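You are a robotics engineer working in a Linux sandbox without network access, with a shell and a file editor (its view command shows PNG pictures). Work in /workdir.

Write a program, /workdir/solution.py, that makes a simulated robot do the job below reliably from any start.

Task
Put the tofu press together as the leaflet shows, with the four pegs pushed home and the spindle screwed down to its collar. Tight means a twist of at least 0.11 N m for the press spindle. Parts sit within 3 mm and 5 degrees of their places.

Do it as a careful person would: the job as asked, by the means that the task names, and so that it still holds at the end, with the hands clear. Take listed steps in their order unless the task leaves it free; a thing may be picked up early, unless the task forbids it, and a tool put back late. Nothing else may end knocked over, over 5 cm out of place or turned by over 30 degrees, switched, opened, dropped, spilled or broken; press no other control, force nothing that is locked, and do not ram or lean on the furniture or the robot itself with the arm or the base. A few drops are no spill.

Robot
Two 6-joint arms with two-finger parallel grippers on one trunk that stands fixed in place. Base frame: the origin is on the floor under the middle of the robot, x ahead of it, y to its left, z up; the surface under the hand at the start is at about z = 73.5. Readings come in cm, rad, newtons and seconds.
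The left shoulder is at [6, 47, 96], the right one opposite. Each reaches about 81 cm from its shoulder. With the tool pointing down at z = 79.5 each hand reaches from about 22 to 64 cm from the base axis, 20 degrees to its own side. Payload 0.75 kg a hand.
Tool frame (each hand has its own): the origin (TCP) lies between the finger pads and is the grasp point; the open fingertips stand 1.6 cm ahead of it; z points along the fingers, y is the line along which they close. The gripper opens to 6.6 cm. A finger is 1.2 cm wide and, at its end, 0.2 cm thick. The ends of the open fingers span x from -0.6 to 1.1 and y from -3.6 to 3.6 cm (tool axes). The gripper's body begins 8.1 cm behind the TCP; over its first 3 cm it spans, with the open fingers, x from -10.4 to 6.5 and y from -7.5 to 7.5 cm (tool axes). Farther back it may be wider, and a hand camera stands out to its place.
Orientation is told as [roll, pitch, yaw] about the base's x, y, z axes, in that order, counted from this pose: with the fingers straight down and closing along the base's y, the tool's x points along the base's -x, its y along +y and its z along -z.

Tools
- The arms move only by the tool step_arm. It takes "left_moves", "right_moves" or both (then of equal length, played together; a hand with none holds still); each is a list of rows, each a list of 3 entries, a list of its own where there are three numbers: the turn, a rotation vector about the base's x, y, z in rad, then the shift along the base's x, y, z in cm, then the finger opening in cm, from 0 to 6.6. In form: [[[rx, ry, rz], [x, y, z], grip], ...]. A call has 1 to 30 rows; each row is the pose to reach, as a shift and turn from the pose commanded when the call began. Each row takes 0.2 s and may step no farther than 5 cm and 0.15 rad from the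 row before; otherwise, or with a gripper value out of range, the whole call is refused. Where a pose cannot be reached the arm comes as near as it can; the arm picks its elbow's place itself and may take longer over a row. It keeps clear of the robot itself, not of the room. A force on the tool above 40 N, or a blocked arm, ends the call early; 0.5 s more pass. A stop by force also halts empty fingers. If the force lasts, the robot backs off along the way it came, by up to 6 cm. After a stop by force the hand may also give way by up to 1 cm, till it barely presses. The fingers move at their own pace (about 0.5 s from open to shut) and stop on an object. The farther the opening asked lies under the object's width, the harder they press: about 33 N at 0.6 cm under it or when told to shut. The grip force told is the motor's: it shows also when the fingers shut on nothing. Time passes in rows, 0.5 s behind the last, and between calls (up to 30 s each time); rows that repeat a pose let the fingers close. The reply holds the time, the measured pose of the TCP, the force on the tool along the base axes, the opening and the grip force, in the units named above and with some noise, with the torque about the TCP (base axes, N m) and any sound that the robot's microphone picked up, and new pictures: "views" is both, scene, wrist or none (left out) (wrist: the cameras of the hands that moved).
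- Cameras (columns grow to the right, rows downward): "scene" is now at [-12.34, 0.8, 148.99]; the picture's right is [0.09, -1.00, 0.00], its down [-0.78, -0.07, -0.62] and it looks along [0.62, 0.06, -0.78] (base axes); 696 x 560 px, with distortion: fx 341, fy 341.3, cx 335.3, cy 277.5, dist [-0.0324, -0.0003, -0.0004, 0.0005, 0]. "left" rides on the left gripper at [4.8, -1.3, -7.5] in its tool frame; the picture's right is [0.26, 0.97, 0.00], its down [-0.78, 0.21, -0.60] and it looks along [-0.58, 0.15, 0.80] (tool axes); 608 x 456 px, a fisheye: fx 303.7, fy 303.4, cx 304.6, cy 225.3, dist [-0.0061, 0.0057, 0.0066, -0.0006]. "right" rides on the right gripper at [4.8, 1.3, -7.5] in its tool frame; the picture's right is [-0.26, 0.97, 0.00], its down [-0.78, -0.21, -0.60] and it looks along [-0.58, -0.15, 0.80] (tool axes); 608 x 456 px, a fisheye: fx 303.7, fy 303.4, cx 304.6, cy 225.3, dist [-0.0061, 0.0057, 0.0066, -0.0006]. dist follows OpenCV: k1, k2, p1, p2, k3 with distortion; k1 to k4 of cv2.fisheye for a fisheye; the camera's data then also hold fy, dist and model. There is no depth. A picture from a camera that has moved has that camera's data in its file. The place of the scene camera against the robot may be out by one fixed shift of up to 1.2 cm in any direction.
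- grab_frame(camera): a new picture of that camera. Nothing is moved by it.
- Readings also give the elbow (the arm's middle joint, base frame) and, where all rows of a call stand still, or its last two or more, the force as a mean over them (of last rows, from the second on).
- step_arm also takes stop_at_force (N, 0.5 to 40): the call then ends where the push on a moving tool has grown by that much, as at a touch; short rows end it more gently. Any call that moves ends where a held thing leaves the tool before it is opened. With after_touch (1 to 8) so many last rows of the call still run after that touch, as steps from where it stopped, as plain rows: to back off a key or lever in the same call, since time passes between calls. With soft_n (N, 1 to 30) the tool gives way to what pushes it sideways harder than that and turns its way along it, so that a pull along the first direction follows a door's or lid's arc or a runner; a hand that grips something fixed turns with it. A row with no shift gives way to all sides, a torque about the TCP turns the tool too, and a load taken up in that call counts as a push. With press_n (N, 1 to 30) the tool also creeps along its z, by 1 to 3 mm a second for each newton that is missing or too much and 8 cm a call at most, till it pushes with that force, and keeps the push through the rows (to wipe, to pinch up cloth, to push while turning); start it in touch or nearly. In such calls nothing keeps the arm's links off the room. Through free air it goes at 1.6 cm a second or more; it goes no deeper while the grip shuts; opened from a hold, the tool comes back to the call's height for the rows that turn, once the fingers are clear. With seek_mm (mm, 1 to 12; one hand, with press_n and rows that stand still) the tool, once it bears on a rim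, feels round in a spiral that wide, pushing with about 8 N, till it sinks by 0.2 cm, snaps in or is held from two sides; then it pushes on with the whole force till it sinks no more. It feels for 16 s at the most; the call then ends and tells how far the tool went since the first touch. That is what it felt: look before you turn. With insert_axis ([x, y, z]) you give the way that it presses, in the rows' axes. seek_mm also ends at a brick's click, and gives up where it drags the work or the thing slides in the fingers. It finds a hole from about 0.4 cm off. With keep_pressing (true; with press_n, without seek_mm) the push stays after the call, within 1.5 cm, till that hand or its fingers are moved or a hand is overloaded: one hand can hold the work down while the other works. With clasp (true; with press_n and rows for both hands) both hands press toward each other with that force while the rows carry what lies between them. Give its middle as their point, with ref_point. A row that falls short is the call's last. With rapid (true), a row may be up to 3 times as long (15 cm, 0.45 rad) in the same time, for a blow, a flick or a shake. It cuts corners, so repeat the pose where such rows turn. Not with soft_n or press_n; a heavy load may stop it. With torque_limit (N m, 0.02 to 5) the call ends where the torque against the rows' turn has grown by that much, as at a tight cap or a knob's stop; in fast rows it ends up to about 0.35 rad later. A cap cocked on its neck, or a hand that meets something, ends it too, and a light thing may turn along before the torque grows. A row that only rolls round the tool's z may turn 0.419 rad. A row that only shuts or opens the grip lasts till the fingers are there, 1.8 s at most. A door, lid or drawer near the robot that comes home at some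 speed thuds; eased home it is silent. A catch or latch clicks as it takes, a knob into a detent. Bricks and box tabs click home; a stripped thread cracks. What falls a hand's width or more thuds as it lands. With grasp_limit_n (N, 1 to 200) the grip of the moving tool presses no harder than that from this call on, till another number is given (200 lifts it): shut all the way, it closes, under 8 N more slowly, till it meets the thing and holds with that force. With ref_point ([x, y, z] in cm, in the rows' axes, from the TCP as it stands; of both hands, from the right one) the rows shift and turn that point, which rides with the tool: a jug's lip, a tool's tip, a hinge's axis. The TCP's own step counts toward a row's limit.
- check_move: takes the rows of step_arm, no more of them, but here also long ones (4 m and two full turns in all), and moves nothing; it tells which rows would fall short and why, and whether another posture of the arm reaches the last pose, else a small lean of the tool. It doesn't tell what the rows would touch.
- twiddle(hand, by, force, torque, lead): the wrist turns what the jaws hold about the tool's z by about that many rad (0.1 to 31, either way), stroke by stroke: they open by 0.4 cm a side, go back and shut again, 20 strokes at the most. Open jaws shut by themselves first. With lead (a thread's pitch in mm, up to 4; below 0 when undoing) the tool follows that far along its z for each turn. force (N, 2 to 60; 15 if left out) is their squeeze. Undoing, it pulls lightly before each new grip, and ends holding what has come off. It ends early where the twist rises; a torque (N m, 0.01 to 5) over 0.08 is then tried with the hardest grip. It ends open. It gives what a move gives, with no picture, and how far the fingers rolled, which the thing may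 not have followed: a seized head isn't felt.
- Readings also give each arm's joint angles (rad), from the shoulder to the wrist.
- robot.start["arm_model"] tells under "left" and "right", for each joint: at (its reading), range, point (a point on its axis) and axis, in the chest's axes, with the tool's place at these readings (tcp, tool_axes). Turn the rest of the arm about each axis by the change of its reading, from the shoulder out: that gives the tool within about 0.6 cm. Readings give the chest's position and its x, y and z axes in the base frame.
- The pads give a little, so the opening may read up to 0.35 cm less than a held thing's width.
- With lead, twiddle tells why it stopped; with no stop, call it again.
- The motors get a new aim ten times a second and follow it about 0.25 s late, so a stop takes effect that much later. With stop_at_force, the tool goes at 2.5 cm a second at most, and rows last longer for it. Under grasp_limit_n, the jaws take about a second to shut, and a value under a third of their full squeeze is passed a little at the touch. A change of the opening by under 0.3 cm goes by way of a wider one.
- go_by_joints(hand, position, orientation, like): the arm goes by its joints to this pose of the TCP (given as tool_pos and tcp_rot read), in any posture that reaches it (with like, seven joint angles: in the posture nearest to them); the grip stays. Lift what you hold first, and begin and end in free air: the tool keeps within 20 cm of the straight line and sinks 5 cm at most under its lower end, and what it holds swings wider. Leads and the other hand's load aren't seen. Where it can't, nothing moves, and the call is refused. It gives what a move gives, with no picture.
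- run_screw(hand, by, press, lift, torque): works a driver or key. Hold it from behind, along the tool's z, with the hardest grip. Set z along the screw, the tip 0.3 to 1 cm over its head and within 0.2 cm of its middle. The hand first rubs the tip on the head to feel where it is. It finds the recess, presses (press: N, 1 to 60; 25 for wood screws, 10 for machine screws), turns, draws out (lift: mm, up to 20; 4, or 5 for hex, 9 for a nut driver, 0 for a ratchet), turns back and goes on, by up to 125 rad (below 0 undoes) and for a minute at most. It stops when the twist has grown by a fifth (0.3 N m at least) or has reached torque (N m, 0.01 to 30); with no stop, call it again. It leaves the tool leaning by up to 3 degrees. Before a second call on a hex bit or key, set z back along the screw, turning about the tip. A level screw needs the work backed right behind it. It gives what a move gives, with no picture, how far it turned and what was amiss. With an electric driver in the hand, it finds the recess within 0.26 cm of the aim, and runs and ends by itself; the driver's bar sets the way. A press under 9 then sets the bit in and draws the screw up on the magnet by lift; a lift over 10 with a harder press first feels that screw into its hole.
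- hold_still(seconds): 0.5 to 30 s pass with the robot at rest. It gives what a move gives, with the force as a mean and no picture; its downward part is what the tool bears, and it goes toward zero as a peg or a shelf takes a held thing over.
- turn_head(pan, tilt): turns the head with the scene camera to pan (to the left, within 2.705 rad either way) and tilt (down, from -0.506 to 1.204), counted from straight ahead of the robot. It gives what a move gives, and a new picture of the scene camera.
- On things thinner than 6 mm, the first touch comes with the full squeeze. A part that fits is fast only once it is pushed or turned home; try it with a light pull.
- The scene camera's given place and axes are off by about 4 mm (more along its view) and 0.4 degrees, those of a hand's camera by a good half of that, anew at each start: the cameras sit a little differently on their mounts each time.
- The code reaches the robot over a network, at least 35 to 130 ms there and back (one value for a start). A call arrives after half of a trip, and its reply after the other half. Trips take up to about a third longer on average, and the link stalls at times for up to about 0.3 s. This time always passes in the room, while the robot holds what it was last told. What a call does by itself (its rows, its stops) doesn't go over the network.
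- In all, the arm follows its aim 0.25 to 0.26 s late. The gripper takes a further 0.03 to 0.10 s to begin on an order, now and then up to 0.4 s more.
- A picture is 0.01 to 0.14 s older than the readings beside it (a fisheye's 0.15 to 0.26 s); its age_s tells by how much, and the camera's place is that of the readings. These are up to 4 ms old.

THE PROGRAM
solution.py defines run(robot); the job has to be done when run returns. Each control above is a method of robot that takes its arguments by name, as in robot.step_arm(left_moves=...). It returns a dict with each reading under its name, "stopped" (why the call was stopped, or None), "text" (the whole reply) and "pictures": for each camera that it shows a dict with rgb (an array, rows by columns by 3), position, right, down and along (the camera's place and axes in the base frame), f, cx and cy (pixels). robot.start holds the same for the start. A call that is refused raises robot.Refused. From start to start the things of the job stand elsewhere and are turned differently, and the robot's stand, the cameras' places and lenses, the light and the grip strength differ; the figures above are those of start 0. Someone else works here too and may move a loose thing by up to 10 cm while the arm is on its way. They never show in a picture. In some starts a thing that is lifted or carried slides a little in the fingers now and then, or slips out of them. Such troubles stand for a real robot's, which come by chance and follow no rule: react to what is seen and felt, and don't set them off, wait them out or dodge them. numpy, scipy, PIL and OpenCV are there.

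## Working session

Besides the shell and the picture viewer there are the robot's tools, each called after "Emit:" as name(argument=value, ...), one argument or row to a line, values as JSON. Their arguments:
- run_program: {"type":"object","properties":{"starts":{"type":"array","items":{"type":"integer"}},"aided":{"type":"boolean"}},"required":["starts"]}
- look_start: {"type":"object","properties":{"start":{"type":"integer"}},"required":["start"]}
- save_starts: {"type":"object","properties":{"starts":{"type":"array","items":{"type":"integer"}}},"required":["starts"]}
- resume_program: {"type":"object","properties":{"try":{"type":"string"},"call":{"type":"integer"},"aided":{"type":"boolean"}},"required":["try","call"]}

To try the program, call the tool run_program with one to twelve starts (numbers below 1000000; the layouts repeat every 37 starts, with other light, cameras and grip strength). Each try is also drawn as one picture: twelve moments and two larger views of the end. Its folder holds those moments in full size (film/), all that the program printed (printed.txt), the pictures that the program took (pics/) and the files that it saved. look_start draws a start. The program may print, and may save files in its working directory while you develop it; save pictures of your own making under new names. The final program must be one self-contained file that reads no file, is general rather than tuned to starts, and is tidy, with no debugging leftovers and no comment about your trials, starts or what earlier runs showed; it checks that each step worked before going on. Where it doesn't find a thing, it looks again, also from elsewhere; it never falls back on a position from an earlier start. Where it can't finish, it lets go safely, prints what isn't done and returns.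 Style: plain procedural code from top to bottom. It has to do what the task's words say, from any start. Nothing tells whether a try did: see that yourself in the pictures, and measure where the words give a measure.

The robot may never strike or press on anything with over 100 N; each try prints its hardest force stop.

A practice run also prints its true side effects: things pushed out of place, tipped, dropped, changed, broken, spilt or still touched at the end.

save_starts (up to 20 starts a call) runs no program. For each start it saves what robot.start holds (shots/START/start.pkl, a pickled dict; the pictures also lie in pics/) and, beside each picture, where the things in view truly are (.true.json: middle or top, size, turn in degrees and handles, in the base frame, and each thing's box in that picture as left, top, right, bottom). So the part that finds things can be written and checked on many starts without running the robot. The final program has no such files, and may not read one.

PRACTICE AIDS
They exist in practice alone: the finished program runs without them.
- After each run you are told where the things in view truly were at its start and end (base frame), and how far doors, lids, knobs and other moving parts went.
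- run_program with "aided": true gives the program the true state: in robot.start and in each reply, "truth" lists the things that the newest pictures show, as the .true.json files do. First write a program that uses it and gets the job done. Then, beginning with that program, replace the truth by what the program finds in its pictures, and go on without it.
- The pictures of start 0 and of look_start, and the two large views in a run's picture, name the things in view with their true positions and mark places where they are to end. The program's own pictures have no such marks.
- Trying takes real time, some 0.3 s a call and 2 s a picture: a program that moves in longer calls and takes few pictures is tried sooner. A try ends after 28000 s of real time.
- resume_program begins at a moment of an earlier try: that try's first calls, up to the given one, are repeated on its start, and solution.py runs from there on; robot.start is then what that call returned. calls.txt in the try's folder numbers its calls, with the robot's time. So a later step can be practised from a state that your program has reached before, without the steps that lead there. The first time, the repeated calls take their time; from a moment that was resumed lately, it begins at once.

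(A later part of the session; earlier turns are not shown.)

```bash
cd /workdir; ls; ls src dev; wc -l src/*.py; nproc; free -g
```

```text
build.py
dev
old
pics
runs
shots
solution.py
src
start0
dev:
a.png
an1.py
b.png
ba.pkl
ba.py
ba2.pkl
ba2.py
cam.py
d2.py
d3.py
d4.py
dims.py
dv.py
ed.py
err.pkl
err.py
err2.py
exp1.py
exp2.py
fing.py
fr.py
furn.py
g1.py
geo0.py
grip.py
idx.py
index.pkl
j1.py
j2.py
j3.py
j4.py
j5.py
j6.py
k1.py
k2.py
k3.py
k4.py
k5.py
lay.py
lg
lib0.py
lib1.py
o1.txt
o2.txt
q1.py
q2.py
q3.py
q4.py
q5.py
q6.py
q7.py
s1.txt
s2.txt
sm.py
sol.py
stop1.py
stub.py
sub1.py
t1.py
t2.py
t3.py
t4.py
t5.py
tail.py
top.py
v1.py
v2.py
v3.py
v4.py
v5.py
vis0.py

src:
10_math.py
20_models.py
30_state.py
40_vision.py
45_search.py
50_plan.py
60_motion.py
65_look.py
70_task.py
  169 src/10_math.py
  161 src/20_models.py
  140 src/30_state.py
  215 src/40_vision.py
  183 src/45_search.py
  371 src/50_plan.py
  168 src/60_motion.py
  109 src/65_look.py
  514 src/70_task.py
 2030 total
2
               total        used        free      shared  buff/cache   available
Mem:               3           0           3           0           0           3
Swap:              0           0           0
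```

```bash
cd /workdir; cat build.py; cat src/0*.py src/1*.py
```

```text
import glob,sys
src=''.join(open(f).read() for f in sorted(glob.glob('/workdir/src/*.py'))).rstrip()+'\n'
open('/workdir/dev/sol.py','w').write(src)
if len(sys.argv)>1:
    open('/workdir/solution.py','w').write(src+''.join('\n\n'+open(f'/workdir/dev/{t}.py').read() for t in sys.argv[1:] if t!='final'))
print(src.count('\n'),'lines')
"""Put the tofu press together in the order of its leaflet.

Every part, both hands and the three cameras are nodes of one pose estimate. Pictures correct
it by matching the edges of solid models, and each grasp, handover and insertion is planned
from it and then checked against new pictures. Lengths are in cm, angles in rad, and poses are
4 x 4 matrices.
"""
import cv2
import numpy as np
from scipy.sparse.csgraph import dijkstra
from scipy.spatial.transform import Rotation

HANDS = ("left", "right")
OTHER = {"left": "right", "right": "left"}
SIDE = {"left": 1, "right": -1}
BOTH = (-1, 1)
X, Y, Z = 0, 1, 2
PI = np.pi
EYE = np.eye(4)
UP = np.array([0.0, 0.0, 1.0])
TABLE_HEIGHT = 73.5
RANDOM = np.random.default_rng(0)
inv = np.linalg.inv


# ---------------------------------------------------------------- poses

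def norm(v):
    return np.sqrt(np.einsum("...i,...i", v, v))


def unit(v):
    return v / (norm(v)[..., None] + 1e-12)


def shift(p):
    p = np.asarray(p, float)
    pose = np.zeros(p.shape[:-1] + (4, 4)) + EYE
    pose[..., :3, 3] = p
    return pose


def turn(axis, angle):
    pose = np.zeros(np.shape(angle) + (4, 4)) + EYE
    i, j = (axis + 1) % 3, (axis + 2) % 3
    pose[..., i, i] = pose[..., j, j] = np.cos(angle)
    pose[..., j, i] = np.sin(angle)
    pose[..., i, j] = -np.sin(angle)
    return pose


def turns(count):
    """Evenly spaced turns about z."""
    return turn(Z, np.arange(count) * 2 * PI / count)


def at(pose, points):
    """Points carried by one pose or by each of many."""
    return points @ np.swapaxes(pose[..., :3, :3], -1, -2) + pose[..., None, :3, 3]


def from_step(step):
    """The pose given by a shift and a rotation vector."""
    step = np.array(step, float)
    pose = shift(step[..., :3])
    pose[..., :3, :3] = Rotation.from_rotvec(step[..., 3:]).as_matrix()
    return pose


def to_step(pose):
    return np.concatenate([pose[..., :3, 3], Rotation.from_matrix(pose[..., :3, :3]).as_rotvec()], -1)


def adjoint(pose):
    """Maps a small step in a pose's own axes to the same step in its parent's axes."""
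    axes, out = pose[:3, :3], np.zeros((6, 6))
    out[:3, :3] = out[3:, 3:] = axes
    out[:3, 3:] = np.cross(pose[:3, 3], axes.T).T
    return out


def grid(*ranges):
    return np.stack(np.meshgrid(*ranges, indexing="ij"), -1).reshape(-1, len(ranges))


# ---------------------------------------------------------------- the arms

JOINT_AXES = (Z, Y, Y, Z, Y, Z)
UPPER_ARM, FOREARM, WRIST_TO_TCP = (6.0, 0.0, 30.0), 30.0, 19.97
JOINT_LOW = np.array([-2.0, -1.2, 0.42, -2.8, 0.22, -2.9])
JOINT_HIGH = np.array([2.0, 1.22, 2.7, 2.8, 2.12, 2.9])
JOINT_STOPS = np.array([3.05, 1.22, 3.1, 3.05, 2.19, 3.05])
PAD, FINGERTIP = (0.3, 0.0, 0.6), (0.3, 0.0, 1.6)


def shoulder(hand):
    return np.array([6.0, 47.0 * SIDE[hand], 96.0])


def arm_frames(hand, q):
    """The poses of the six joints and of the tool."""
    none = (0, 0, 0)
    pose, frames = shift(shoulder(hand)), []
    for k, link in enumerate((none, none, UPPER_ARM, (0, 0, FOREARM), none, none)):
        pose = pose @ shift(link) @ turn(JOINT_AXES[k], q[..., k])
        frames.append(pose)
    return frames + [pose @ shift((0, 0, WRIST_TO_TCP))]


def tool_pose(hand, q):
    return arm_frames(hand, q)[-1]


def joints_for(hand, pose):
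    """Joint angles, elbow up, for tool poses; a pose too far away gets an elbow out of range."""
    wrist = pose[..., :3, 3] - WRIST_TO_TCP * pose[..., :3, 2] - shoulder(hand)
    upper, crank = np.hypot(UPPER_ARM[X], UPPER_ARM[Z]), np.arctan2(UPPER_ARM[X], UPPER_ARM[Z])
    bend = np.arccos(np.clip((norm(wrist) ** 2 - upper ** 2 - FOREARM ** 2) / (2 * upper * FOREARM), -1, 1))
    lean = np.arctan2(norm(wrist[..., :2]), wrist[..., Z])
    lean = lean - np.arctan2(FOREARM * np.sin(bend), upper + FOREARM * np.cos(bend))
    waist = np.arctan2(wrist[..., Y], wrist[..., X])
    rest = turn(Y, -lean - bend) @ turn(Z, -waist) @ pose
    return np.stack([waist, lean - crank, bend + crank, np.arctan2(rest[..., 1, 2], rest[..., 0, 2]),
                     np.arccos(np.clip(rest[..., 2, 2], -1, 1)), np.arctan2(rest[..., 2, 1], -rest[..., 2, 0])], -1)


def leeway(q):
    """How far a posture is from the nearest joint limit."""
    return np.minimum(q - JOINT_LOW, JOINT_HIGH - q).min(-1)


def finger_balls():
    """Balls (x, y, z, radius) that fill the finger whose pad lies in the plane y = 0."""
    balls = []
    for z in (1.45, 1.1, 0.7, 0.2, -0.4, -1.1, -1.9, -2.9, -4.0, -5.4):
        inner, outer = max(0, -0.13 * z), min(0.92 - 0.43 * z, 2.9)
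        radius = (outer - inner) / 2
        back, front = min(-0.5, -0.62 + 0.35 * z) + 0.6 * radius, 1.27 - 0.24 * z - 0.6 * radius
        balls += [(x, inner + radius, z, radius) for x in np.linspace(back, front, 4)]
    return np.array(balls + [(x, 1.9, -7.2, 1.6) for x in (-1.4, 1.4)])


def body_balls(hand):
    """Balls that fill the gripper's rail, motor, bracket and camera."""
    rail = [(x, y, -9.6, 2.0) for x in (-1.2, 1.2) for y in np.linspace(-6.2, 6.2, 6)]
    motor = [(-1.0, 0, -13.0, 3.8), (-0.5, 0, -16.5, 3.8)]
    bracket = [(-5.5, 0, -12.5, 2.0)] + [(x, y, -12.2, 2.8) for x in (-8.0, -9.6) for y in (-0.8, 0.8)]
    return np.array(rail + motor + bracket + [(5.3, -1.4 * SIDE[hand], -8.3, 1.8)])


FINGER_BALLS = finger_balls()
HAND_BALLS = {hand: np.vstack([FINGER_BALLS, FINGER_BALLS * [1, -1, 1, 1], body_balls(hand)]) for hand in HANDS}


def hand_balls(hand, opening):
    """Centres, in the tool's axes, and radii of the hand's balls at one or many openings."""
    balls = HAND_BALLS[hand]
    jaw = np.sign(balls[:, :3]) * [0, 0.5, 0] * (np.arange(len(balls)) < 2 * len(FINGER_BALLS))[:, None]
    return balls[:, :3] + np.multiply.outer(opening, jaw), balls[:, 3]


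def arm_balls(hand, q, opening):
    """Centres and radii of balls that fill the arm and the hand at one or many postures."""
    frames, (centres, radii) = arm_frames(hand, q), hand_balls(hand, opening)
    upper, fore = np.linspace((0, 0, 16), (3, 0, 30), 3), np.linspace((0, 0, 0), (0, 0, FOREARM), 9)
    centres = np.concatenate([at(frames[1], upper), at(frames[2], fore), at(frames[6], centres)], -2)
    return centres, np.r_[[5.5] * len(upper), [4.5] * len(fore), radii]

cat: 'src/0*.py': No such file or directory
```

```bash
cd /workdir; cat src/20*.py src/30*.py
```

```text
# ---------------------------------------------------------------- solid models

UNKNOWN, BLUE, WHITE, PALE, RED, DARK = range(6)
# Per material: log red/blue, log red/green, and log brightness against the mat's.
COLOURS = np.array([[0, 0, 0], [-0.5, -0.24, 0], [0, 0, 0.3], [0.4, 0.14, 0.2], [0.61, 0.3, -0.4], [0.3, 0.21, -0.5]])

PLATE, SOCKET_X, SOCKET_TOP, SLAT_X, LONG_Y, SHORT_X = 2.0, 11.54, 5.6, 3.11, 5.07, 6.54
SHOULDER_Z, LOWER_HOLE, UPPER_HOLE, BEAM_TOP = 13.0, 2.03, 15.75, 2.2
PEG_SHANK, THREAD_Z, COLLAR_Z, KNOB_Z, KNOB_TOP, KNOB_FLATS, KNOB_WIDTH = 4.6, 3.05, 5.1, 6.6, 8.45, 3.88, 4.3


def box(x, y, low, high, length, width, material, rotation=EYE):
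    half = np.array([length, width, high - low]) / 2
    return shift((x, y, (low + high) / 2)) @ rotation, half, False, material


def post(x, y, low, high, radius, material):
    return shift((x, y, (low + high) / 2)), np.array([radius, radius, (high - low) / 2]), True, material


def ring(centre, radius, rotation=EYE):
    """Points and directions along the rim of a hole."""
    rim = shift(centre) @ rotation @ turns(max(8, int(22 * radius))) @ shift((radius, 0, 0))
    return rim[:, :3, 3], rim[:, :3, Y]


def material_at(solids, points):
    found = np.full(len(points), -1)
    for frame, half, is_round, material in solids:
        u = np.abs(at(inv(frame), points)) / half
        found[(u.max(1) <= 1) & (norm(u[:, :2]) * is_round <= 1)] = material
    return found


def solid_edges(half, is_round):
    """Points on a solid's edges, with the edges' directions and the normals of both faces."""
    edges, axes = [], np.eye(3)
    if is_round:
        for end in BOTH:
            points, along = ring((0, 0, end * half[Z]), half[X])
            edges.append((points, along, unit(points * [1, 1, 0]), unit(points * [0, 0, 1])))
    else:
        for k, a, b in grid(range(3), BOTH, BOTH):
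            one, two = a * axes[k - 1], b * axes[k - 2]
            count = int(np.clip(half[k] / 0.17, 1, 24))
            points = (np.linspace(-1, 1, 2 * count + 1)[1::2, None] * axes[k] + one + two) * half
            edges.append(np.broadcast_arrays(points, axes[k], one, two))
    return [np.vstack(column) for column in zip(*edges)]


def shape(solids, rings=(), scenery=()):
    """A model: its solids, its outer edges, and points that fill it. Scenery gives no edges."""
    edges = list(rings)
    for frame, half, is_round, material in solids:
        points, along, one, two = solid_edges(half, is_round)
        beside = [material_at(solids, at(frame, points + 0.01 * way)) for way in (one + two, one - two, two - one)]
        outer = (np.array(beside) != material).all(0)
        edges.append((at(frame, points[outer]), along[outer] @ frame[:3, :3].T))
    points, along = (np.vstack(column) for column in zip(*edges))
    cloud = RANDOM.uniform(points.min(0), points.max(0), (3000, 3))
    cloud = cloud[material_at(solids, cloud) >= 0][:240]
    frames, half, is_round, material = (np.array(column) for column in zip(*solids, *scenery))
    return dict(frames=frames, half=half, round=is_round, material=material, points=points, along=along,
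                cloud=cloud, cloud_material=material_at(solids, cloud))


def mat_shape():
    """The work mat, from the middle of its top, with the fixtures on and around it."""
    scenery = [box(7.5, -8.5, -5, -1.2, 75, 130, PALE), box(-5.5, -62.5, -1.2, 6.5, 41, 29, UNKNOWN),
               box(17.0, 22.5, -1.8, 28, 0.5, 42, UNKNOWN, turn(Y, 0.48)), box(37, -53, -1.2, 9, 18, 28, UNKNOWN)]
    scenery += [box(0, 59, -1.2, 70, 120, 2, UNKNOWN)]
    fixtures = [box(-24.47, -27.5, 0, 1.4, 0.6, 17.6, WHITE), box(-20.35, -27.5, 0, 1.8, 0.6, 16.8, WHITE)]
    fixtures += [box(x, 34.25, 0, 1.8, 0.8, 16.6, WHITE) for x in (-13.5, -7.5)]
    fixtures += [box(1, y, 0, 1.8, 3.78, 4.78, WHITE) for y in (-22, -29.5)]
    fixtures += [post(1, -38.5, 0, 1.8, 1.28, WHITE), post(-11.5, -38.5, 0, 1.3, 1.16, WHITE)]
    return shape([box(0, 0, -1.2, 0, 56, 90, BLUE)] + fixtures[4:], scenery=scenery + fixtures[:4])


def bed_shape():
    solids, rings = [box(0, 0, 0, PLATE, 28, 16, PALE)], []
    for a, b in grid(BOTH, BOTH):
        solids += [box(a * SOCKET_X + b * 1.945, 0, PLATE, SOCKET_TOP, 0.77, 3.68, RED),
                   box(a * SOCKET_X, b * 1.45, PLATE, SOCKET_TOP, 3.12, 0.78, RED),
                   box(0, a * LONG_Y + b * 0.82, PLATE, PLATE + 0.67, 9, 0.35, RED),
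                   box(a * 8.92, b * LONG_Y, PLATE, PLATE + 0.67, 0.35, 1.56, RED),
                   post(a * SLAT_X, b * 2.2, PLATE, PLATE + 1.02, 0.39, RED)]
        rings.append(ring((a * SOCKET_X, b * 1.84, PLATE + LOWER_HOLE), 0.45, turn(X, PI / 2)))
    return shape(solids, rings)


def upright_shape():
    return shape([box(0, 0, 0, SHOULDER_Z, 3, 2, RED), box(0, 0, SHOULDER_Z, 17.6, 1.8, 2, RED)],
                 [ring((0, y, z), 0.45, turn(X, PI / 2)) for y in BOTH for z in (LOWER_HOLE, UPPER_HOLE)])


def beam_shape():
    solids, end = [box(0, 0, 0, BEAM_TOP, 2 * SOCKET_X - 1.95, 3.6, RED)], 14 - SOCKET_X - 0.975
    solids += [box(a * (14 - end / 2), 0, 0, BEAM_TOP, end, 3.6, RED) for a in BOTH]
    solids += [box(a * SOCKET_X, b * 1.4325, 0, BEAM_TOP, 1.95, 0.735, RED) for a in BOTH for b in BOTH]
    return shape(solids, [ring((0, 0, z), 0.97) for z in (0, BEAM_TOP)])


def slat_shape():
    drains = [ring((x, y, 1.6), 0.18) for x in (-1.4, 1.4) for y in (-3, -1.5, 0, 1.5, 3)]
    return shape([box(0, 0, 0, 1.6, 4.6, 7.8, PALE)], drains + [ring((0, y, 1.6), 0.455) for y in (-2.2, 2.2)])


def side_shape(length, notch, notch_low):
    """A side of the mould, with two notches through its upper or its lower half."""
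    end = length / 2 - notch - 0.61
    return shape([box(0, 0, 3 - notch_low, 6 - notch_low, length, 1.1, PALE),
                  box(0, 0, notch_low, notch_low + 3, 2 * notch - 1.22, 1.1, PALE)]
                 + [box(a * (length - end) / 2, 0, notch_low, notch_low + 3, end, 1.1, PALE) for a in BOTH])


def spindle_shape():
    knob = [box(0, 0, KNOB_Z, KNOB_TOP, KNOB_FLATS / 3 ** 0.5, KNOB_FLATS, RED, third) for third in turns(3)]
    return shape([post(0, 0, 0, THREAD_Z, 0.75, RED), post(0, 0, THREAD_Z, COLLAR_Z, 0.85, RED),
                  post(0, 0, COLLAR_Z, KNOB_Z, 1.31, RED)] + knob)


SHAPES = {
    "mat": mat_shape(), "bed": bed_shape(), "upright": upright_shape(), "beam": beam_shape(), "slat": slat_shape(),
    "long side": side_shape(17.2, SHORT_X, 3), "short side": side_shape(14.2, LONG_Y, 0), "spindle": spindle_shape(),
    "lid": shape([box(0, 0, 0, 1.1, 11.6, 8.6, PALE), box(0, 0, 1.1, 5.2, 6, 2.8, RED)], [ring((0, 0, 5.2), 0.67)]),
    "block": shape([post(0, 0, 0, 1, 0.59, RED), post(0, 0, 1, 3.7, 1.8, RED), post(0, 0, 3.7, 4, 1.5, RED)]),
    "peg": shape([post(0, 0, 0, 0.5, 0.32, DARK), post(0, 0, 0.5, PEG_SHANK, 0.4, DARK),
                  post(0, 0, PEG_SHANK, 6.8, 0.8, DARK)]),
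}
# Per kind of part, largest first: how many there are, how many turns about z leave it the same,
# and the turns by which it can rest on a flat surface, the usual one first.
ON_FACE = [turn(X, PI / 2)]
KINDS = {
    "bed": (1, 2, [EYE]),
    "beam": (1, 2, [EYE] + ON_FACE),
    "long side": (2, 2, [EYE] + ON_FACE),
    "short side": (2, 2, [EYE] + ON_FACE),
    "lid": (1, 2, [EYE, turn(X, 2.19)]),
    "upright": (2, 2, [EYE, turn(Y, PI / 2)] + ON_FACE),
    "slat": (2, 2, [EYE, turn(Y, PI / 2)]),
    "spindle": (1, 24, [EYE, turn(X, PI), turn(X, 1.39)]),
    "block": (1, 24, [EYE, turn(X, PI), turn(X, 0.69)] + ON_FACE),
    "peg": (4, 24, [turn(X, 1.48)]),
}
PARTS = {f"{kind} {k + 1}" if count > 1 else kind: kind for kind, (count, _, _) in KINDS.items() for k in range(count)}
# Where the racks on the mat hold their parts.
RACK_SLOTS = {
    "short side": [shift((-10.5, y, 0.3)) for y in (27.5, 32)],
    "long side": [shift((-10.5, y, 0.3)) for y in (36.5, 41)],
    "peg": [shift((-18.4, y, 1.7)) @ turn(Y, -PI / 2) for y in (-20, -25, -30, -35)],
}


def model(name):
    return SHAPES[PARTS.get(name, name)]


def symmetries(name):
    return turns(KINDS[PARTS[name]][1])


# ---------------------------------------------------------------- the pose estimate

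# A node has a pose in its parent's axes and six slots in the covariance. A hand hangs on its
# arm's joint readings plus their unknown offsets; its own pose is the small error left over.
NAMES = [hand + end for hand in HANDS for end in (" joints", "", " camera")] + ["scene camera", "mat", *PARTS]
SLOTS = {name: slice(6 * k, 6 * k + 6) for k, name in enumerate(NAMES)}
SIZE = 6 * len(NAMES)
COVARIANCE = np.zeros((SIZE, SIZE))
PARENT, LOCAL = {}, {}
ARMS = {hand: {} for hand in HANDS}
WANDER = np.array([0.12, 0.12, 0.12, 0.0035, 0.0035, 0.0035])
SLIP = np.array([0.1, 0.01, 0.1, 0.003, 0.03, 0.003])
JOLT = np.array([0.1, 0.1, 0.1, 0.02, 0.02, 0.02])


def locate(name):
    """A node's pose in the base frame, and how that pose moves with the estimate's slots."""
    slope = np.zeros((6, SIZE))
    if name is None:
        return EYE, slope
    if name.endswith("joints"):
        hand = name.split()[0]
        frames = arm_frames(hand, ARMS[hand]["read"] + LOCAL[name])
        axes = np.array([frame[:3, axis] for frame, axis in zip(frames, JOINT_AXES)])
        slope[:, SLOTS[name]] = np.hstack([np.cross([frame[:3, 3] for frame in frames[:6]], axes), axes]).T
        return frames[6], slope
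    pose, slope = locate(PARENT[name])
    pose = pose @ LOCAL[name]
    slope[:, SLOTS[name]] = adjoint(pose)
    return pose, slope


def pose_of(name):
    return locate(name)[0]


def relative(name, base):
    """A node's pose in another's axes, and how it moves in its own axes with the slots."""
    (pose, slope), (base_pose, base_slope) = locate(name), locate(base)
    return inv(base_pose) @ pose, adjoint(inv(pose)) @ (slope - base_slope)


def posture(hand):
    return joints_for(hand, pose_of(hand))


def bodies():
    return [name for name in ("mat", *PARTS) if name in PARENT]


def held_by(hand):
    return next((name for name in PARTS if PARENT.get(name) == hand), None)


def nudge(step):
    for name in PARENT:
        part = step[SLOTS[name]]
        if part.any():
            LOCAL[name] = LOCAL[name] + part if name.endswith("joints") else LOCAL[name] @ from_step(part)


def loosen(name, spread, frame=None):
    """Add uncertainty to a node, along and about the axes of a frame (its own by default)."""
    carry = np.eye(6) if frame is None else adjoint(inv(pose_of(name)) @ frame)
    COVARIANCE[SLOTS[name], SLOTS[name]] += (carry * np.square(spread)) @ carry.T


def put(name, parent, pose, spread):
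    """Start a node afresh at a pose in the base frame, uncertain along the base's axes."""
    PARENT[name], LOCAL[name] = parent, inv(pose_of(parent)) @ pose
    COVARIANCE[SLOTS[name]] = COVARIANCE[:, SLOTS[name]] = 0
    loosen(name, spread, shift(pose[:3, 3]))


def attach(name, parent):
    """Let a part ride on another node from now on."""
    change = np.eye(SIZE)
    LOCAL[name], change[SLOTS[name]] = relative(name, parent)
    PARENT[name] = parent
    COVARIANCE[:] = change @ COVARIANCE @ change.T


def constrain(name, base, expected, spread):
    """Take in that a node is at an expected pose in another's axes, within a spread."""
    pose, slope = relative(name, base)
    gain = COVARIANCE @ slope.T @ inv(slope @ COVARIANCE @ slope.T + np.diag(np.square(spread)))
    nudge(gain @ to_step(inv(pose) @ expected))
    COVARIANCE[:] -= gain @ slope @ COVARIANCE


def wander(hand, amount):
    """Forget part of what is known of a hand's leftover error, as its arm has moved."""
    keep = np.exp(-amount)
    LOCAL[hand] = from_step(keep * to_step(LOCAL[hand]))
    COVARIANCE[SLOTS[hand]] *= keep
    COVARIANCE[:, SLOTS[hand]] *= keep
    loosen(hand, WANDER * np.sqrt(1 - keep ** 2))


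def may_slip(hand, amount):
    """Allow for a hand's load having slid or turned between the pads."""
    if held_by(hand):
        loosen(held_by(hand), amount * SLIP, pose_of(hand) @ shift(PAD))


def remember():
    return dict(PARENT), dict(LOCAL), COVARIANCE.copy()


def restore(state):
    PARENT.clear()
    PARENT.update(state[0])
    LOCAL.update(state[1])
    COVARIANCE[:] = state[2]


def read_joints(reply, hand):
    roll, pitch, yaw = reply[hand + "_tcp_rot"]
    pose = shift(reply[hand + "_tool_pos"]) @ turn(Z, yaw) @ turn(Y, pitch) @ turn(X, roll) @ turn(Y, PI)
    return joints_for(hand, pose)


def stated_pose(picture):
    pose = shift(picture["position"])
    pose[:3, :3] = np.transpose([picture["right"], picture["down"], picture["along"]])
    return from_step(to_step(pose))


def begin_estimate(start):
    PARENT.clear()
    COVARIANCE[:] = 0
    for hand in HANDS:
        joints, read = hand + " joints", read_joints(start, hand)
        ARMS[hand].update(read=read, width=start[hand + "_grip_width"])
        PARENT[joints], LOCAL[joints] = None, np.zeros(6)
        COVARIANCE[SLOTS[joints], SLOTS[joints]] = np.diag(np.square([0.025, 0.015, 0.015, 0.05, 0.03, 0.04]))
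        put(hand, joints, tool_pose(hand, read), WANDER)
        put(hand + " camera", hand, stated_pose(start["pictures"][hand]), [0.25] * 3 + [0.005] * 3)
```

```bash
cd /workdir; cat src/50*.py
```

```text
# ---------------------------------------------------------------- clearance and routes

FAR = 3.0
STANDOFF = 5.0
WIDE = 6.6
JOINT_PACE = np.array([1.5, 1.5, 1.3, 1.0, 1.0, 1.0])


def body_distance(name, points):
    """Signed distance from points, in a body's axes, to the body."""
    body, least = model(name), np.full(points.shape[:-1], 1e3)
    for into_solid, half, is_round in zip(inv(body["frames"]), body["half"], body["round"]):
        local = np.abs(at(into_solid, points))
        if is_round:
            local[..., X], local[..., Y] = norm(local[..., :2]), 0
        beyond = local - half
        least = np.minimum(least, norm(np.maximum(beyond, 0)) + np.minimum(beyond.max(-1), 0))
    return least


def balls_gap(centres, radii, others, other_radii):
    """Per ball, the gap to the nearest of the other balls."""
    squared = norm(centres)[..., None] ** 2 + norm(others) ** 2 - 2 * centres @ others.T
    return (np.sqrt(np.abs(squared)) - other_radii).min(-1) - radii


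def clearance(hand, q, opening, skip=None, other=None, load=None):
    """The least gap, up to FAR, between an arm at many postures and the bodies.

    One body may be skipped, the other arm may be taken in at given postures, and a load (a
    part's pose in the tool's axes) makes the skipped part ride along.
    """
    centres, radii = arm_balls(hand, q, opening)
    if load is not None:
        points = at(tool_pose(hand, q) @ load, model(skip)["points"][::4])
        centres, radii = np.concatenate([centres, points], -2), np.r_[radii, np.zeros(points.shape[-2])]
    radii = np.broadcast_to(radii, centres.shape[:-1])
    gap = np.minimum(FAR, np.maximum(centres[..., X] - 17, centres[..., Z] - 84) - radii)
    for name in bodies():
        if name != skip:
            local, edge = at(inv(pose_of(name)), centres), model(name)["points"]
            near = (norm(local - np.clip(local, edge.min(0), edge.max(0))) < radii + FAR) | (name == "mat")
            gap[near] = np.minimum(gap[near], body_distance(name, local[near]) - radii[near])
    for other_q in [] if other is None else other:
        others, other_radii = arm_balls(OTHER[hand], other_q, ARMS[OTHER[hand]]["width"])
        near = norm(centres - np.clip(centres, others.min(0), others.max(0))) < radii + FAR + 4
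        gap[near] = np.minimum(gap[near], balls_gap(centres[near], radii[near], others, other_radii))
    return gap.min(-1)


def room(hand, q, opening, other=None):
    """The clearance of a hand and what it holds, with the other arm where it stands."""
    name = held_by(hand)
    other = [posture(OTHER[hand])] if other is None else other
    return clearance(hand, q, opening, name, other, LOCAL[name] if name else None)


def route(hand, goal, opening):
    """Postures through which an arm gets clear of everything to a goal; None if none are found."""
    ends = np.array([posture(hand), goal])
    end_gaps = room(hand, ends, opening)

    def is_clear(q):
        away = 8 * norm((q[:, None] - ends) * JOINT_PACE)
        return room(hand, q, opening) > np.minimum(1.8, (np.minimum(end_gaps, 1.2) - 0.45 + away / 4).min(1))

    raised = joints_for(hand, shift(grid([0], [0], (4, 8, 14)))[:, None] @ tool_pose(hand, ends)).reshape(-1, 6)
    between = ends[0] + RANDOM.uniform(-0.1, 1.1, (60, 1)) * (ends[1] - ends[0])
    between += RANDOM.normal([0, -0.2, 0, 0, 0, 0], [0.15, 0.2, 0.25, 0.15, 0.25, 0.15], between.shape)
    nodes = np.clip(np.vstack([raised, ends - [0, 0.25, 0, 0, 0, 0], between]), JOINT_LOW, JOINT_HIGH)
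    nodes = np.vstack([ends, nodes[is_clear(nodes)]])
    lengths, checked = norm((nodes[:, None] - nodes) * JOINT_PACE) + 0.1, set()
    for _ in range(150):
        previous = dijkstra(lengths, indices=1, return_predecessors=True)[1]
        if previous[0] < 0:
            break
        path = [0]
        while path[-1] != 1:
            path.append(previous[path[-1]])
        for a, b in zip(path, path[1:]):
            if (a, b) not in checked and not is_clear(np.linspace(nodes[a], nodes[b], int(20 * lengths[a, b]))).all():
                lengths[a, b] = lengths[b, a] = np.inf
                break
            checked.add((a, b))
        else:
            return nodes[path]
    return None


# ---------------------------------------------------------------- grasps

# Per kind: the point between the pads, the axis along which they close, the width, and a penalty.
GRIPS = {
    "bed": [((SOCKET_X + x, 0, 4.7), Y, 3.68, 0) for x in (0, 1.6)],
    "upright": [((0, 0, z), axis, 2 if axis == Y else 3 if z < SHOULDER_Z else 1.8, abs(z - 9) / 10)
                for z in (4.5, 8.5, 11.5, 15) for axis in (X, Y)],
    "slat": [((0, y, z), X, 4.6, y / 5 + z - 1.2) for y in (0, 1.4, 2.7) for z in (1.25, 1.5)],
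    "long side": [((x, 0, 4.8), Y, 1.1, x / 8) for x in (0, 1.5, 3, 4.6)] + [((2, 0.7, 3), Z, 6, 3)],
    "short side": [((x, 0, 4.8), Y, 1.1, x / 8) for x in (0, 2.3, 4.6)] + [((2, 0.7, 3), Z, 6, 3)],
    "lid": [((x, 0, 4.1), Y, 2.8, x / 5) for x in (0, 1.9)] + [((0, 0, 4.2), X, 6, 1.5)]
           + [((4.9, 0, 0.55), Z, 1.1, 2), ((0, 3.4, 0.55), Z, 1.1, 2)],
    "beam": [((x, 0, 1.35), Y, 3.6, x * x / 30) for x in (0, 2.5, 5, 8)] + [((3, 0.6, 1.1), Z, 2.2, 2)],
    "block": [((0, 0, z), Y, 3.6, abs(z - 2.5)) for z in (1.8, 2.5, 3.0)],
    "peg": [((0, 0, z), Y, 1.6, z - 5.8) for z in (5.8, 6.15)] + [((0, 0, z), Y, 0.8, 0.5) for z in (1.2, 3.4)],
    "spindle": [((0, 0, 7.6), Y, KNOB_WIDTH, 0), ((0, 0, 5.3), Y, 2.62, 1), ((0, 0, 1.8), Y, 1.5, 0.7)],
}


def grasps_of(name):
    """Tool poses in a part's axes, per symmetry and grasp, with each grasp's width and penalty."""
    rows = []
    for point, axis, width, penalty in GRIPS[PARTS[name]]:
        closing = shift(point) @ (turn(Z, -PI / 2), EYE, turn(X, PI / 2))[axis]
        tools = (closing @ turn(Y, np.arange(36) * PI / 18)[:, None] @ turns(2) @ inv(shift(PAD))).reshape(-1, 4, 4)
        centres, radii = hand_balls("left", width + 0.1)
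        free = (body_distance(name, at(tools, centres)) > radii).all(1)
        rows += [(tool, width, penalty) for tool in tools[free]]
    tools, widths, penalties = (np.array(column) for column in zip(*rows))
    return symmetries(name)[:, None] @ tools, widths, penalties


GRASPS = {kind: grasps_of(name) for name, kind in PARTS.items() if kind in GRIPS}


def strain(q):
    """A penalty for postures near a stretched elbow, a straight wrist or a joint limit."""
    near = np.maximum(0, JOINT_LOW + 0.35 - q) ** 2 + np.maximum(0, q - JOINT_HIGH + 0.2) ** 2
    return 25 * near.sum(-1) + 0.05 * (np.abs(q[..., 3]) + np.abs(q[..., 5]))


def holding_costs(hand, name, poses, tools, widths, slack=0, standoff=STANDOFF):
    """The cost of holding a part by each grasp through the poses, gripping or letting go at the first.

    With slack, a grasp that the hand already has may come a little nearer to things and to the joints' limits.
    """
    backs = [poses[0] @ tools @ shift((0, 0, -distance)) for distance in (standoff / 2, standoff)]
    reach = np.array([pose @ tools for pose in poses] + backs)
    q, costs = joints_for(hand, reach), np.full(tools.shape[:-2], np.inf)
    able = (leeway(q).min(0) > 0.04 - 0.06 * slack) & (np.ptp(q, axis=0).max(-1) < 2.6) & (reach[0, ..., Z, Z] < 0.4)
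    if able.any():
        q, openings = q[:, able], np.broadcast_to(widths + 0.6, able.shape)[able]
        gaps = np.full(able.sum(), FAR)
        for some in q:
            free = gaps > 0.04
            gaps[free] = np.minimum(gaps[free], clearance(hand, some[free], openings[free], name) + 0.2 * slack)
        costs[able] = np.where(gaps > 0.04, strain(q).max(0) + 0.25 / (np.abs(gaps) + 0.1), np.inf)
    return costs


def picking_costs(hand, name, tools, widths):
    return holding_costs(hand, name, [pose_of(name), shift(4 * UP) @ pose_of(name)], tools, widths)


def placing_costs(hand, name, job, tools, widths, slack=0):
    """The cost of placing a part by each grasp; from the mould's parts the fingers can also leave upward."""
    poses = [goal_of(job) @ shift((0, 0, job[height])) for height in ("floor", "hover")]
    costs = holding_costs(hand, name, poses, tools, widths, slack)
    if job["kind"] in ("slat", "long side", "short side", "lid"):
        costs = np.minimum(costs, 1 + holding_costs(hand, name, poses, tools, widths, slack, standoff=0))
    return costs


def jaw_opening(hand, name, tool, width):
    """The widest opening with which a hand can come to a grasp or leave it."""
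    q = joints_for(hand, tool @ shift(grid([0], [0], (0, -1.5, -3, -STANDOFF))))
    openings = np.minimum(WIDE, width + np.array([3, 2.2, 1.6, 1.1, 0.7]))
    gaps = np.array([clearance(hand, q, opening, name, [posture(OTHER[hand])]) for opening in openings])
    return openings[np.argmax((gaps > np.minimum(0.5, gaps[-1] - 0.1)).all(1))]


MEETINGS = (shift(grid((36, 44), (-10, 0, 10), (92, 100, 108)))[:, None]
            @ from_step(np.c_[np.zeros((150, 3)), Rotation.random(150, random_state=0).as_rotvec()])).reshape(-1, 4, 4)


def plan_handover(name, giver, given, given_width, taken, taken_width):
    """The cost and the part's pose for passing it from one grasp to another."""
    taker, backs = OTHER[giver], shift(grid([0], [0], (0, -2.5, -STANDOFF)))
    (centres, radii), (others, other_radii) = hand_balls(giver, given_width + 0.9), hand_balls(taker, taken_width + 0.9)
    gap = min(balls_gap(at(given @ backs, centres), radii, at(taken, others), other_radii).min(),
              balls_gap(at(taken @ backs, others), other_radii, at(given, centres), radii).min())
    if gap > 0.25:
        giving = joints_for(giver, MEETINGS @ given)
        poses, giving = MEETINGS[leeway(giving) > 0.25], giving[leeway(giving) > 0.25]
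        taking = joints_for(taker, poses @ taken)
        costs = strain(giving) + strain(taking) + poses[:, Z, 3] / 30 - 3 + np.abs(poses[:, Y, 3]) / 100
        for k in np.argsort(costs + 99 * (leeway(taking) < 0.25))[:25]:
            one, two = joints_for(giver, poses[k] @ given @ backs), joints_for(taker, poses[k] @ taken @ backs)
            if (leeway(np.vstack([one, two])).min() > 0.1
                    and clearance(giver, one, WIDE, name, load=inv(given)).min() > 2.5
                    and clearance(taker, two, WIDE, name).min() > 2.5):
                return costs[k] + 0.5 / gap, poses[k]
    return np.inf, None


def best_handover(name, giver, given, widths, costs, taking_costs):
    """The cheapest pair of a giver's and a taker's grasp: cost, both their indices, and the part's pose."""
    tools, taken_widths, _ = GRASPS[PARTS[name]]
    facing = np.einsum("ai,sgi->asg", given[:, :3, Z], tools[..., :3, Z])
    apart = norm(given[:, None, None, :3, 3] - tools[..., :3, 3])
    rough = costs[:, None, None] + taking_costs + 99 * (facing > 0.05 * apart + 0.1)
    rough = rough + 0.5 * facing + 2 / (apart + 0.3) + RANDOM.uniform(0, 1, rough.shape)
    best, tried = (np.inf, None, None, None), 0
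    for a, s, g in zip(*np.unravel_index(np.argsort(rough, axis=None)[:600], rough.shape)):
        if rough[a, s, g] > 90 or tried > 12:
            break
        cost, pose = plan_handover(name, giver, given[a], widths[a], tools[s, g], taken_widths[g])
        tried += cost < np.inf
        if cost + costs[a] + taking_costs[g] < best[0]:
            best = (cost + costs[a] + taking_costs[g], a, (s, g), pose)
    return best


def final_costs(hand, name, job):
    """Per grasp, the cost of placing a part with it."""
    tools, widths, penalties = GRASPS[PARTS[name]]
    return placing_costs(hand, name, job, tools, widths).min(0) + penalties


def plan_pick(job, names, variety):
    """The part to fetch for a job, the hand, its grasp and the grasp's width; variety lets other grasps win.

    The grasp suits the job, or suits passing the part to the other hand for it; None if none does.
    """
    tools, widths, penalties = GRASPS[job["kind"]]
    placing = {hand: final_costs(hand, names[0], job) for hand in HANDS}
    chance = penalties + RANDOM.uniform(0, variety, tools.shape[:2])
    picking = {(name, hand): picking_costs(hand, name, tools, widths) + chance for name in names for hand in HANDS}
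    least, best = np.inf, None
    for (name, hand), costs in picking.items():
        total = costs + placing[hand]
        s, g = np.unravel_index(total.argmin(), total.shape)
        if total[s, g] < least:
            least, best = total[s, g], (hand, name, tools[s, g], widths[g])
    for (name, hand), costs in sorted(picking.items(), key=lambda item: item[1].min()):
        if costs.min() + placing[OTHER[hand]].min() + 3 < least:
            order = np.argsort(costs + RANDOM.uniform(0, 1, costs.shape), axis=None)[:40]
            s, g = np.unravel_index(order, costs.shape)
            cost, a, _, _ = best_handover(name, hand, tools[s, g], widths[g], costs[s, g], placing[OTHER[hand]])
            if cost + 1.5 < least:
                least, best = cost + 1.5, (hand, name, tools[s[a], g[a]], widths[g[a]])
    return best


def easiest_pick(names, variety):
    """Any grasp on one of the parts, if need be a skewed one that turns the part as the jaws shut."""
    tools, widths, penalties = GRASPS[PARTS[names[0]]]
    least, best = np.inf, None
    for name in names:
        pads = inv(pose_of(name)) @ shift((pose_of(name) @ tools @ shift(PAD))[..., :3, 3])
        for skew in (0, 0.15, -0.15, 0.3, -0.3):
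            skewed = pads @ turn(Z, skew) @ inv(pads) @ tools
            for hand in HANDS:
                costs = picking_costs(hand, name, skewed, widths + 4 * abs(skew)) + penalties + 10 * abs(skew)
                s, g = np.unravel_index((costs + RANDOM.uniform(0, variety, costs.shape)).argmin(), costs.shape)
                if costs[s, g] < least:
                    least, best = costs[s, g], (hand, name, tools[s, g], widths[g], skewed[s, g])
    return best


def is_grippable(name):
    return min(picking_costs(hand, name, *GRASPS[PARTS[name]][:2]).min() for hand in HANDS) < 2.5


# ---------------------------------------------------------------- making room

WORK_SPOT = shift((48, 3, 0)) @ turn(Z, -PI / 2)


def bed_frame():
    """The bed's pose, with its y pointing away from the robot."""
    bed = pose_of("bed")
    return bed @ turn(Z, PI * (bed[X, Y] < 0))


def bed_excess():
    """How far the bed stands outside the region in which the arms reach all of its seats."""
    bed = bed_frame()
    far_side = min(norm((at(bed, np.array([[-17 * SIDE[hand], LONG_Y, 0]]))[0] - shoulder(hand))[:2]) for hand in HANDS)
    return max(far_side - 55.8, abs(bed[X, 3] - 48) - 5.5, abs(bed[Y, 3]) - 14, 20 * (abs(bed[X, X]) - 0.3))


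def floor_gaps(name, poses):
    """Per pose, the gap between a part's footprint and the other loose things; -1 off the free mat."""
    mat, body = pose_of("mat"), model(name)
    feet = at(inv(mat) @ poses, np.vstack([body["points"][::6], body["cloud"][::4]])) * [1, 1, 0] + UP
    gaps = [body_distance(other, at(inv(pose_of(other)) @ mat, feet)).min(-1)
            for other in bodies() if other != name and PARENT[other] == "mat"]
    return np.where(np.abs(body_distance("mat", feet) - 1).max(-1) < 0.5, np.min(gaps, 0), -1)


def presses_on(name):
    """Tool poses, in a part's axes, that have the fingertips just over the middle of its top."""
    points = at(pose_of(name), model(name)["points"])
    top = np.r_[(points.min(0) + points.max(0))[:2] / 2, points[:, Z].max() + 0.3]
    heading, tilt, roll = grid(np.arange(36) * PI / 18, np.arange(0, 1.1, 0.15), (0, PI)).T
    tips = shift(top + np.outer(0.85 * np.sin(tilt), UP)) @ turn(Z, heading) @ turn(Y, PI - tilt) @ turn(Z, roll)
    return inv(pose_of(name)) @ tips @ inv(shift(FINGERTIP))


def plan_slide(name, suits):
    """The shortest free slide over the mat after which a test holds: hand, grasp, width and the part's steps.

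    The bed is gripped by a socket; any other part is dragged under the fingertips.
    """
    start, resting = pose_of(name), LOCAL[name]
    tools, width = (GRASPS["bed"][0].reshape(-1, 4, 4), GRASPS["bed"][1][0]) if name == "bed" else (presses_on(name), 0)
    centre = inv(start) @ shift(at(start, model(name)["cloud"]).mean(0))
    offsets = (0, 1, -1, 2, -2, 3.5, -3.5, 5, -5, 7, -7, 10, -10, 14, -14)
    moves = grid(offsets, offsets, [0], [0], [0], (0, 0.1, -0.1, 0.2, -0.2, 0.45, -0.45, 0.7, -0.7))
    moves = moves[floor_gaps(name, start @ centre @ from_step(moves) @ inv(centre)) > 0.4]
    for move in sorted(moves, key=lambda move: norm(move * [1, 1, 0, 0, 0, 15]))[1:500]:
        steps = centre @ from_step(np.outer(np.linspace(0, 1, 16), move)) @ inv(centre)
        if floor_gaps(name, start @ steps[4::3]).min() > 0.3:
            LOCAL[name] = resting @ steps[-1]
            good, LOCAL[name] = suits(), resting
            if good:
                costs = np.array([holding_costs(hand, name, start @ steps[::5], tools, width) for hand in HANDS])
                k, g = np.unravel_index(costs.argmin(), costs.shape)
                if costs[k, g] < np.inf:
                    return HANDS[k], tools[g], width, steps
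    return None


def plan_rest(name):
    """A pose on a free part of the mat, well within reach, in which a held part can be set down."""
    hand = PARENT[name]
    spots = pose_of("mat") @ shift(grid(np.arange(-24, 13, 2), np.arange(-42, 43, 2), [0]))
    spots = spots[(np.abs((inv(WORK_SPOT) @ spots)[:, :2, 3]) > (18, 13)).any(1)]
    for rest in resting_poses(name, True):
        poses = spots @ turns(12)[:, None] @ rest
        gaps = np.array([floor_gaps(name, some) for some in poses])
        poses, gaps = poses[gaps > 0.8], gaps[gaps > 0.8]
        costs = 4 / np.minimum(gaps, 5) + np.abs(norm(poses[:, :2, 3] - shoulder(hand)[:2]) - 42) / 10
        for some in np.array_split(np.argsort(costs), 8):
            tools = poses[some] @ inv(LOCAL[name])
            total = costs[some] + holding_costs(hand, name, [EYE, shift(4 * UP)], tools, ARMS[hand]["holding"])
            if np.isfinite(total).any():
                return poses[some[total.argmin()]]
    raise RuntimeError(f"there is no room to set the {PARTS[name]} down")


# ---------------------------------------------------------------- viewpoints

def plan_view(hand, groups, distances, tilts, other=None, across=None):
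    """A posture from which a hand's camera shows most of each group of points; None if there is none.

    The other arm may go through the given postures; a view square to the given lines is preferred.
    """
    centre = np.mean([group.mean(0) for group in groups], 0)
    heading, tilt, roll, distance = grid(np.arange(24) * PI / 12, tilts, np.arange(12) * PI / 6, distances).T
    views = (shift(centre) @ turn(Z, heading) @ turn(Y, PI - tilt) @ turn(Z, roll)
             @ shift(np.outer(distance, (0, 0, -1))) @ turn(X, -0.33))
    mount, now = LOCAL[hand + " camera"], posture(hand)
    q = joints_for(hand, views @ inv(mount))
    q = np.vstack([now, RANDOM.permutation(q[leeway(q) > 0.08])[:300]])
    q = q[room(hand, q, WIDE, other) > 2][:70]
    points, parts = np.vstack(groups), np.cumsum([len(group) for group in groups])[:-1]
    solids, other_now, scores = solids_in(EYE, bodies()), posture(OTHER[hand]), []
    for candidate, view in zip(q, tool_pose(hand, q) @ mount):
        local = at(inv(view), points)
        rays, balls = unit(local), arms_before(hand, view, {hand: candidate, OTHER[hand]: other_now})
        depth = np.minimum(cast(dict(solids, frames=inv(view) @ solids["frames"]), rays)[0], arm_depth(balls, rays))
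        shown = (depth > norm(local) - 0.1) & (np.abs(rays[:, :2]) < (0.8, 0.64)).all(1) & (rays[:, Z] > 0.55)
        shown = shown * np.minimum(1, min(distances) / norm(local)) ** 2
        score = np.prod([some.mean() + 0.02 for some in np.split(shown, parts)]) ** (1 / len(groups))
        for line in [] if across is None else across:
            score *= 0.3 + norm(np.cross(unit(centre - view[:3, 3]), unit(line)))
        scores.append(np.log(score) - 0.05 * norm(candidate - now) - 0.15 * (candidate != now).any())
    return q[np.argmax(scores)] if scores else None
```

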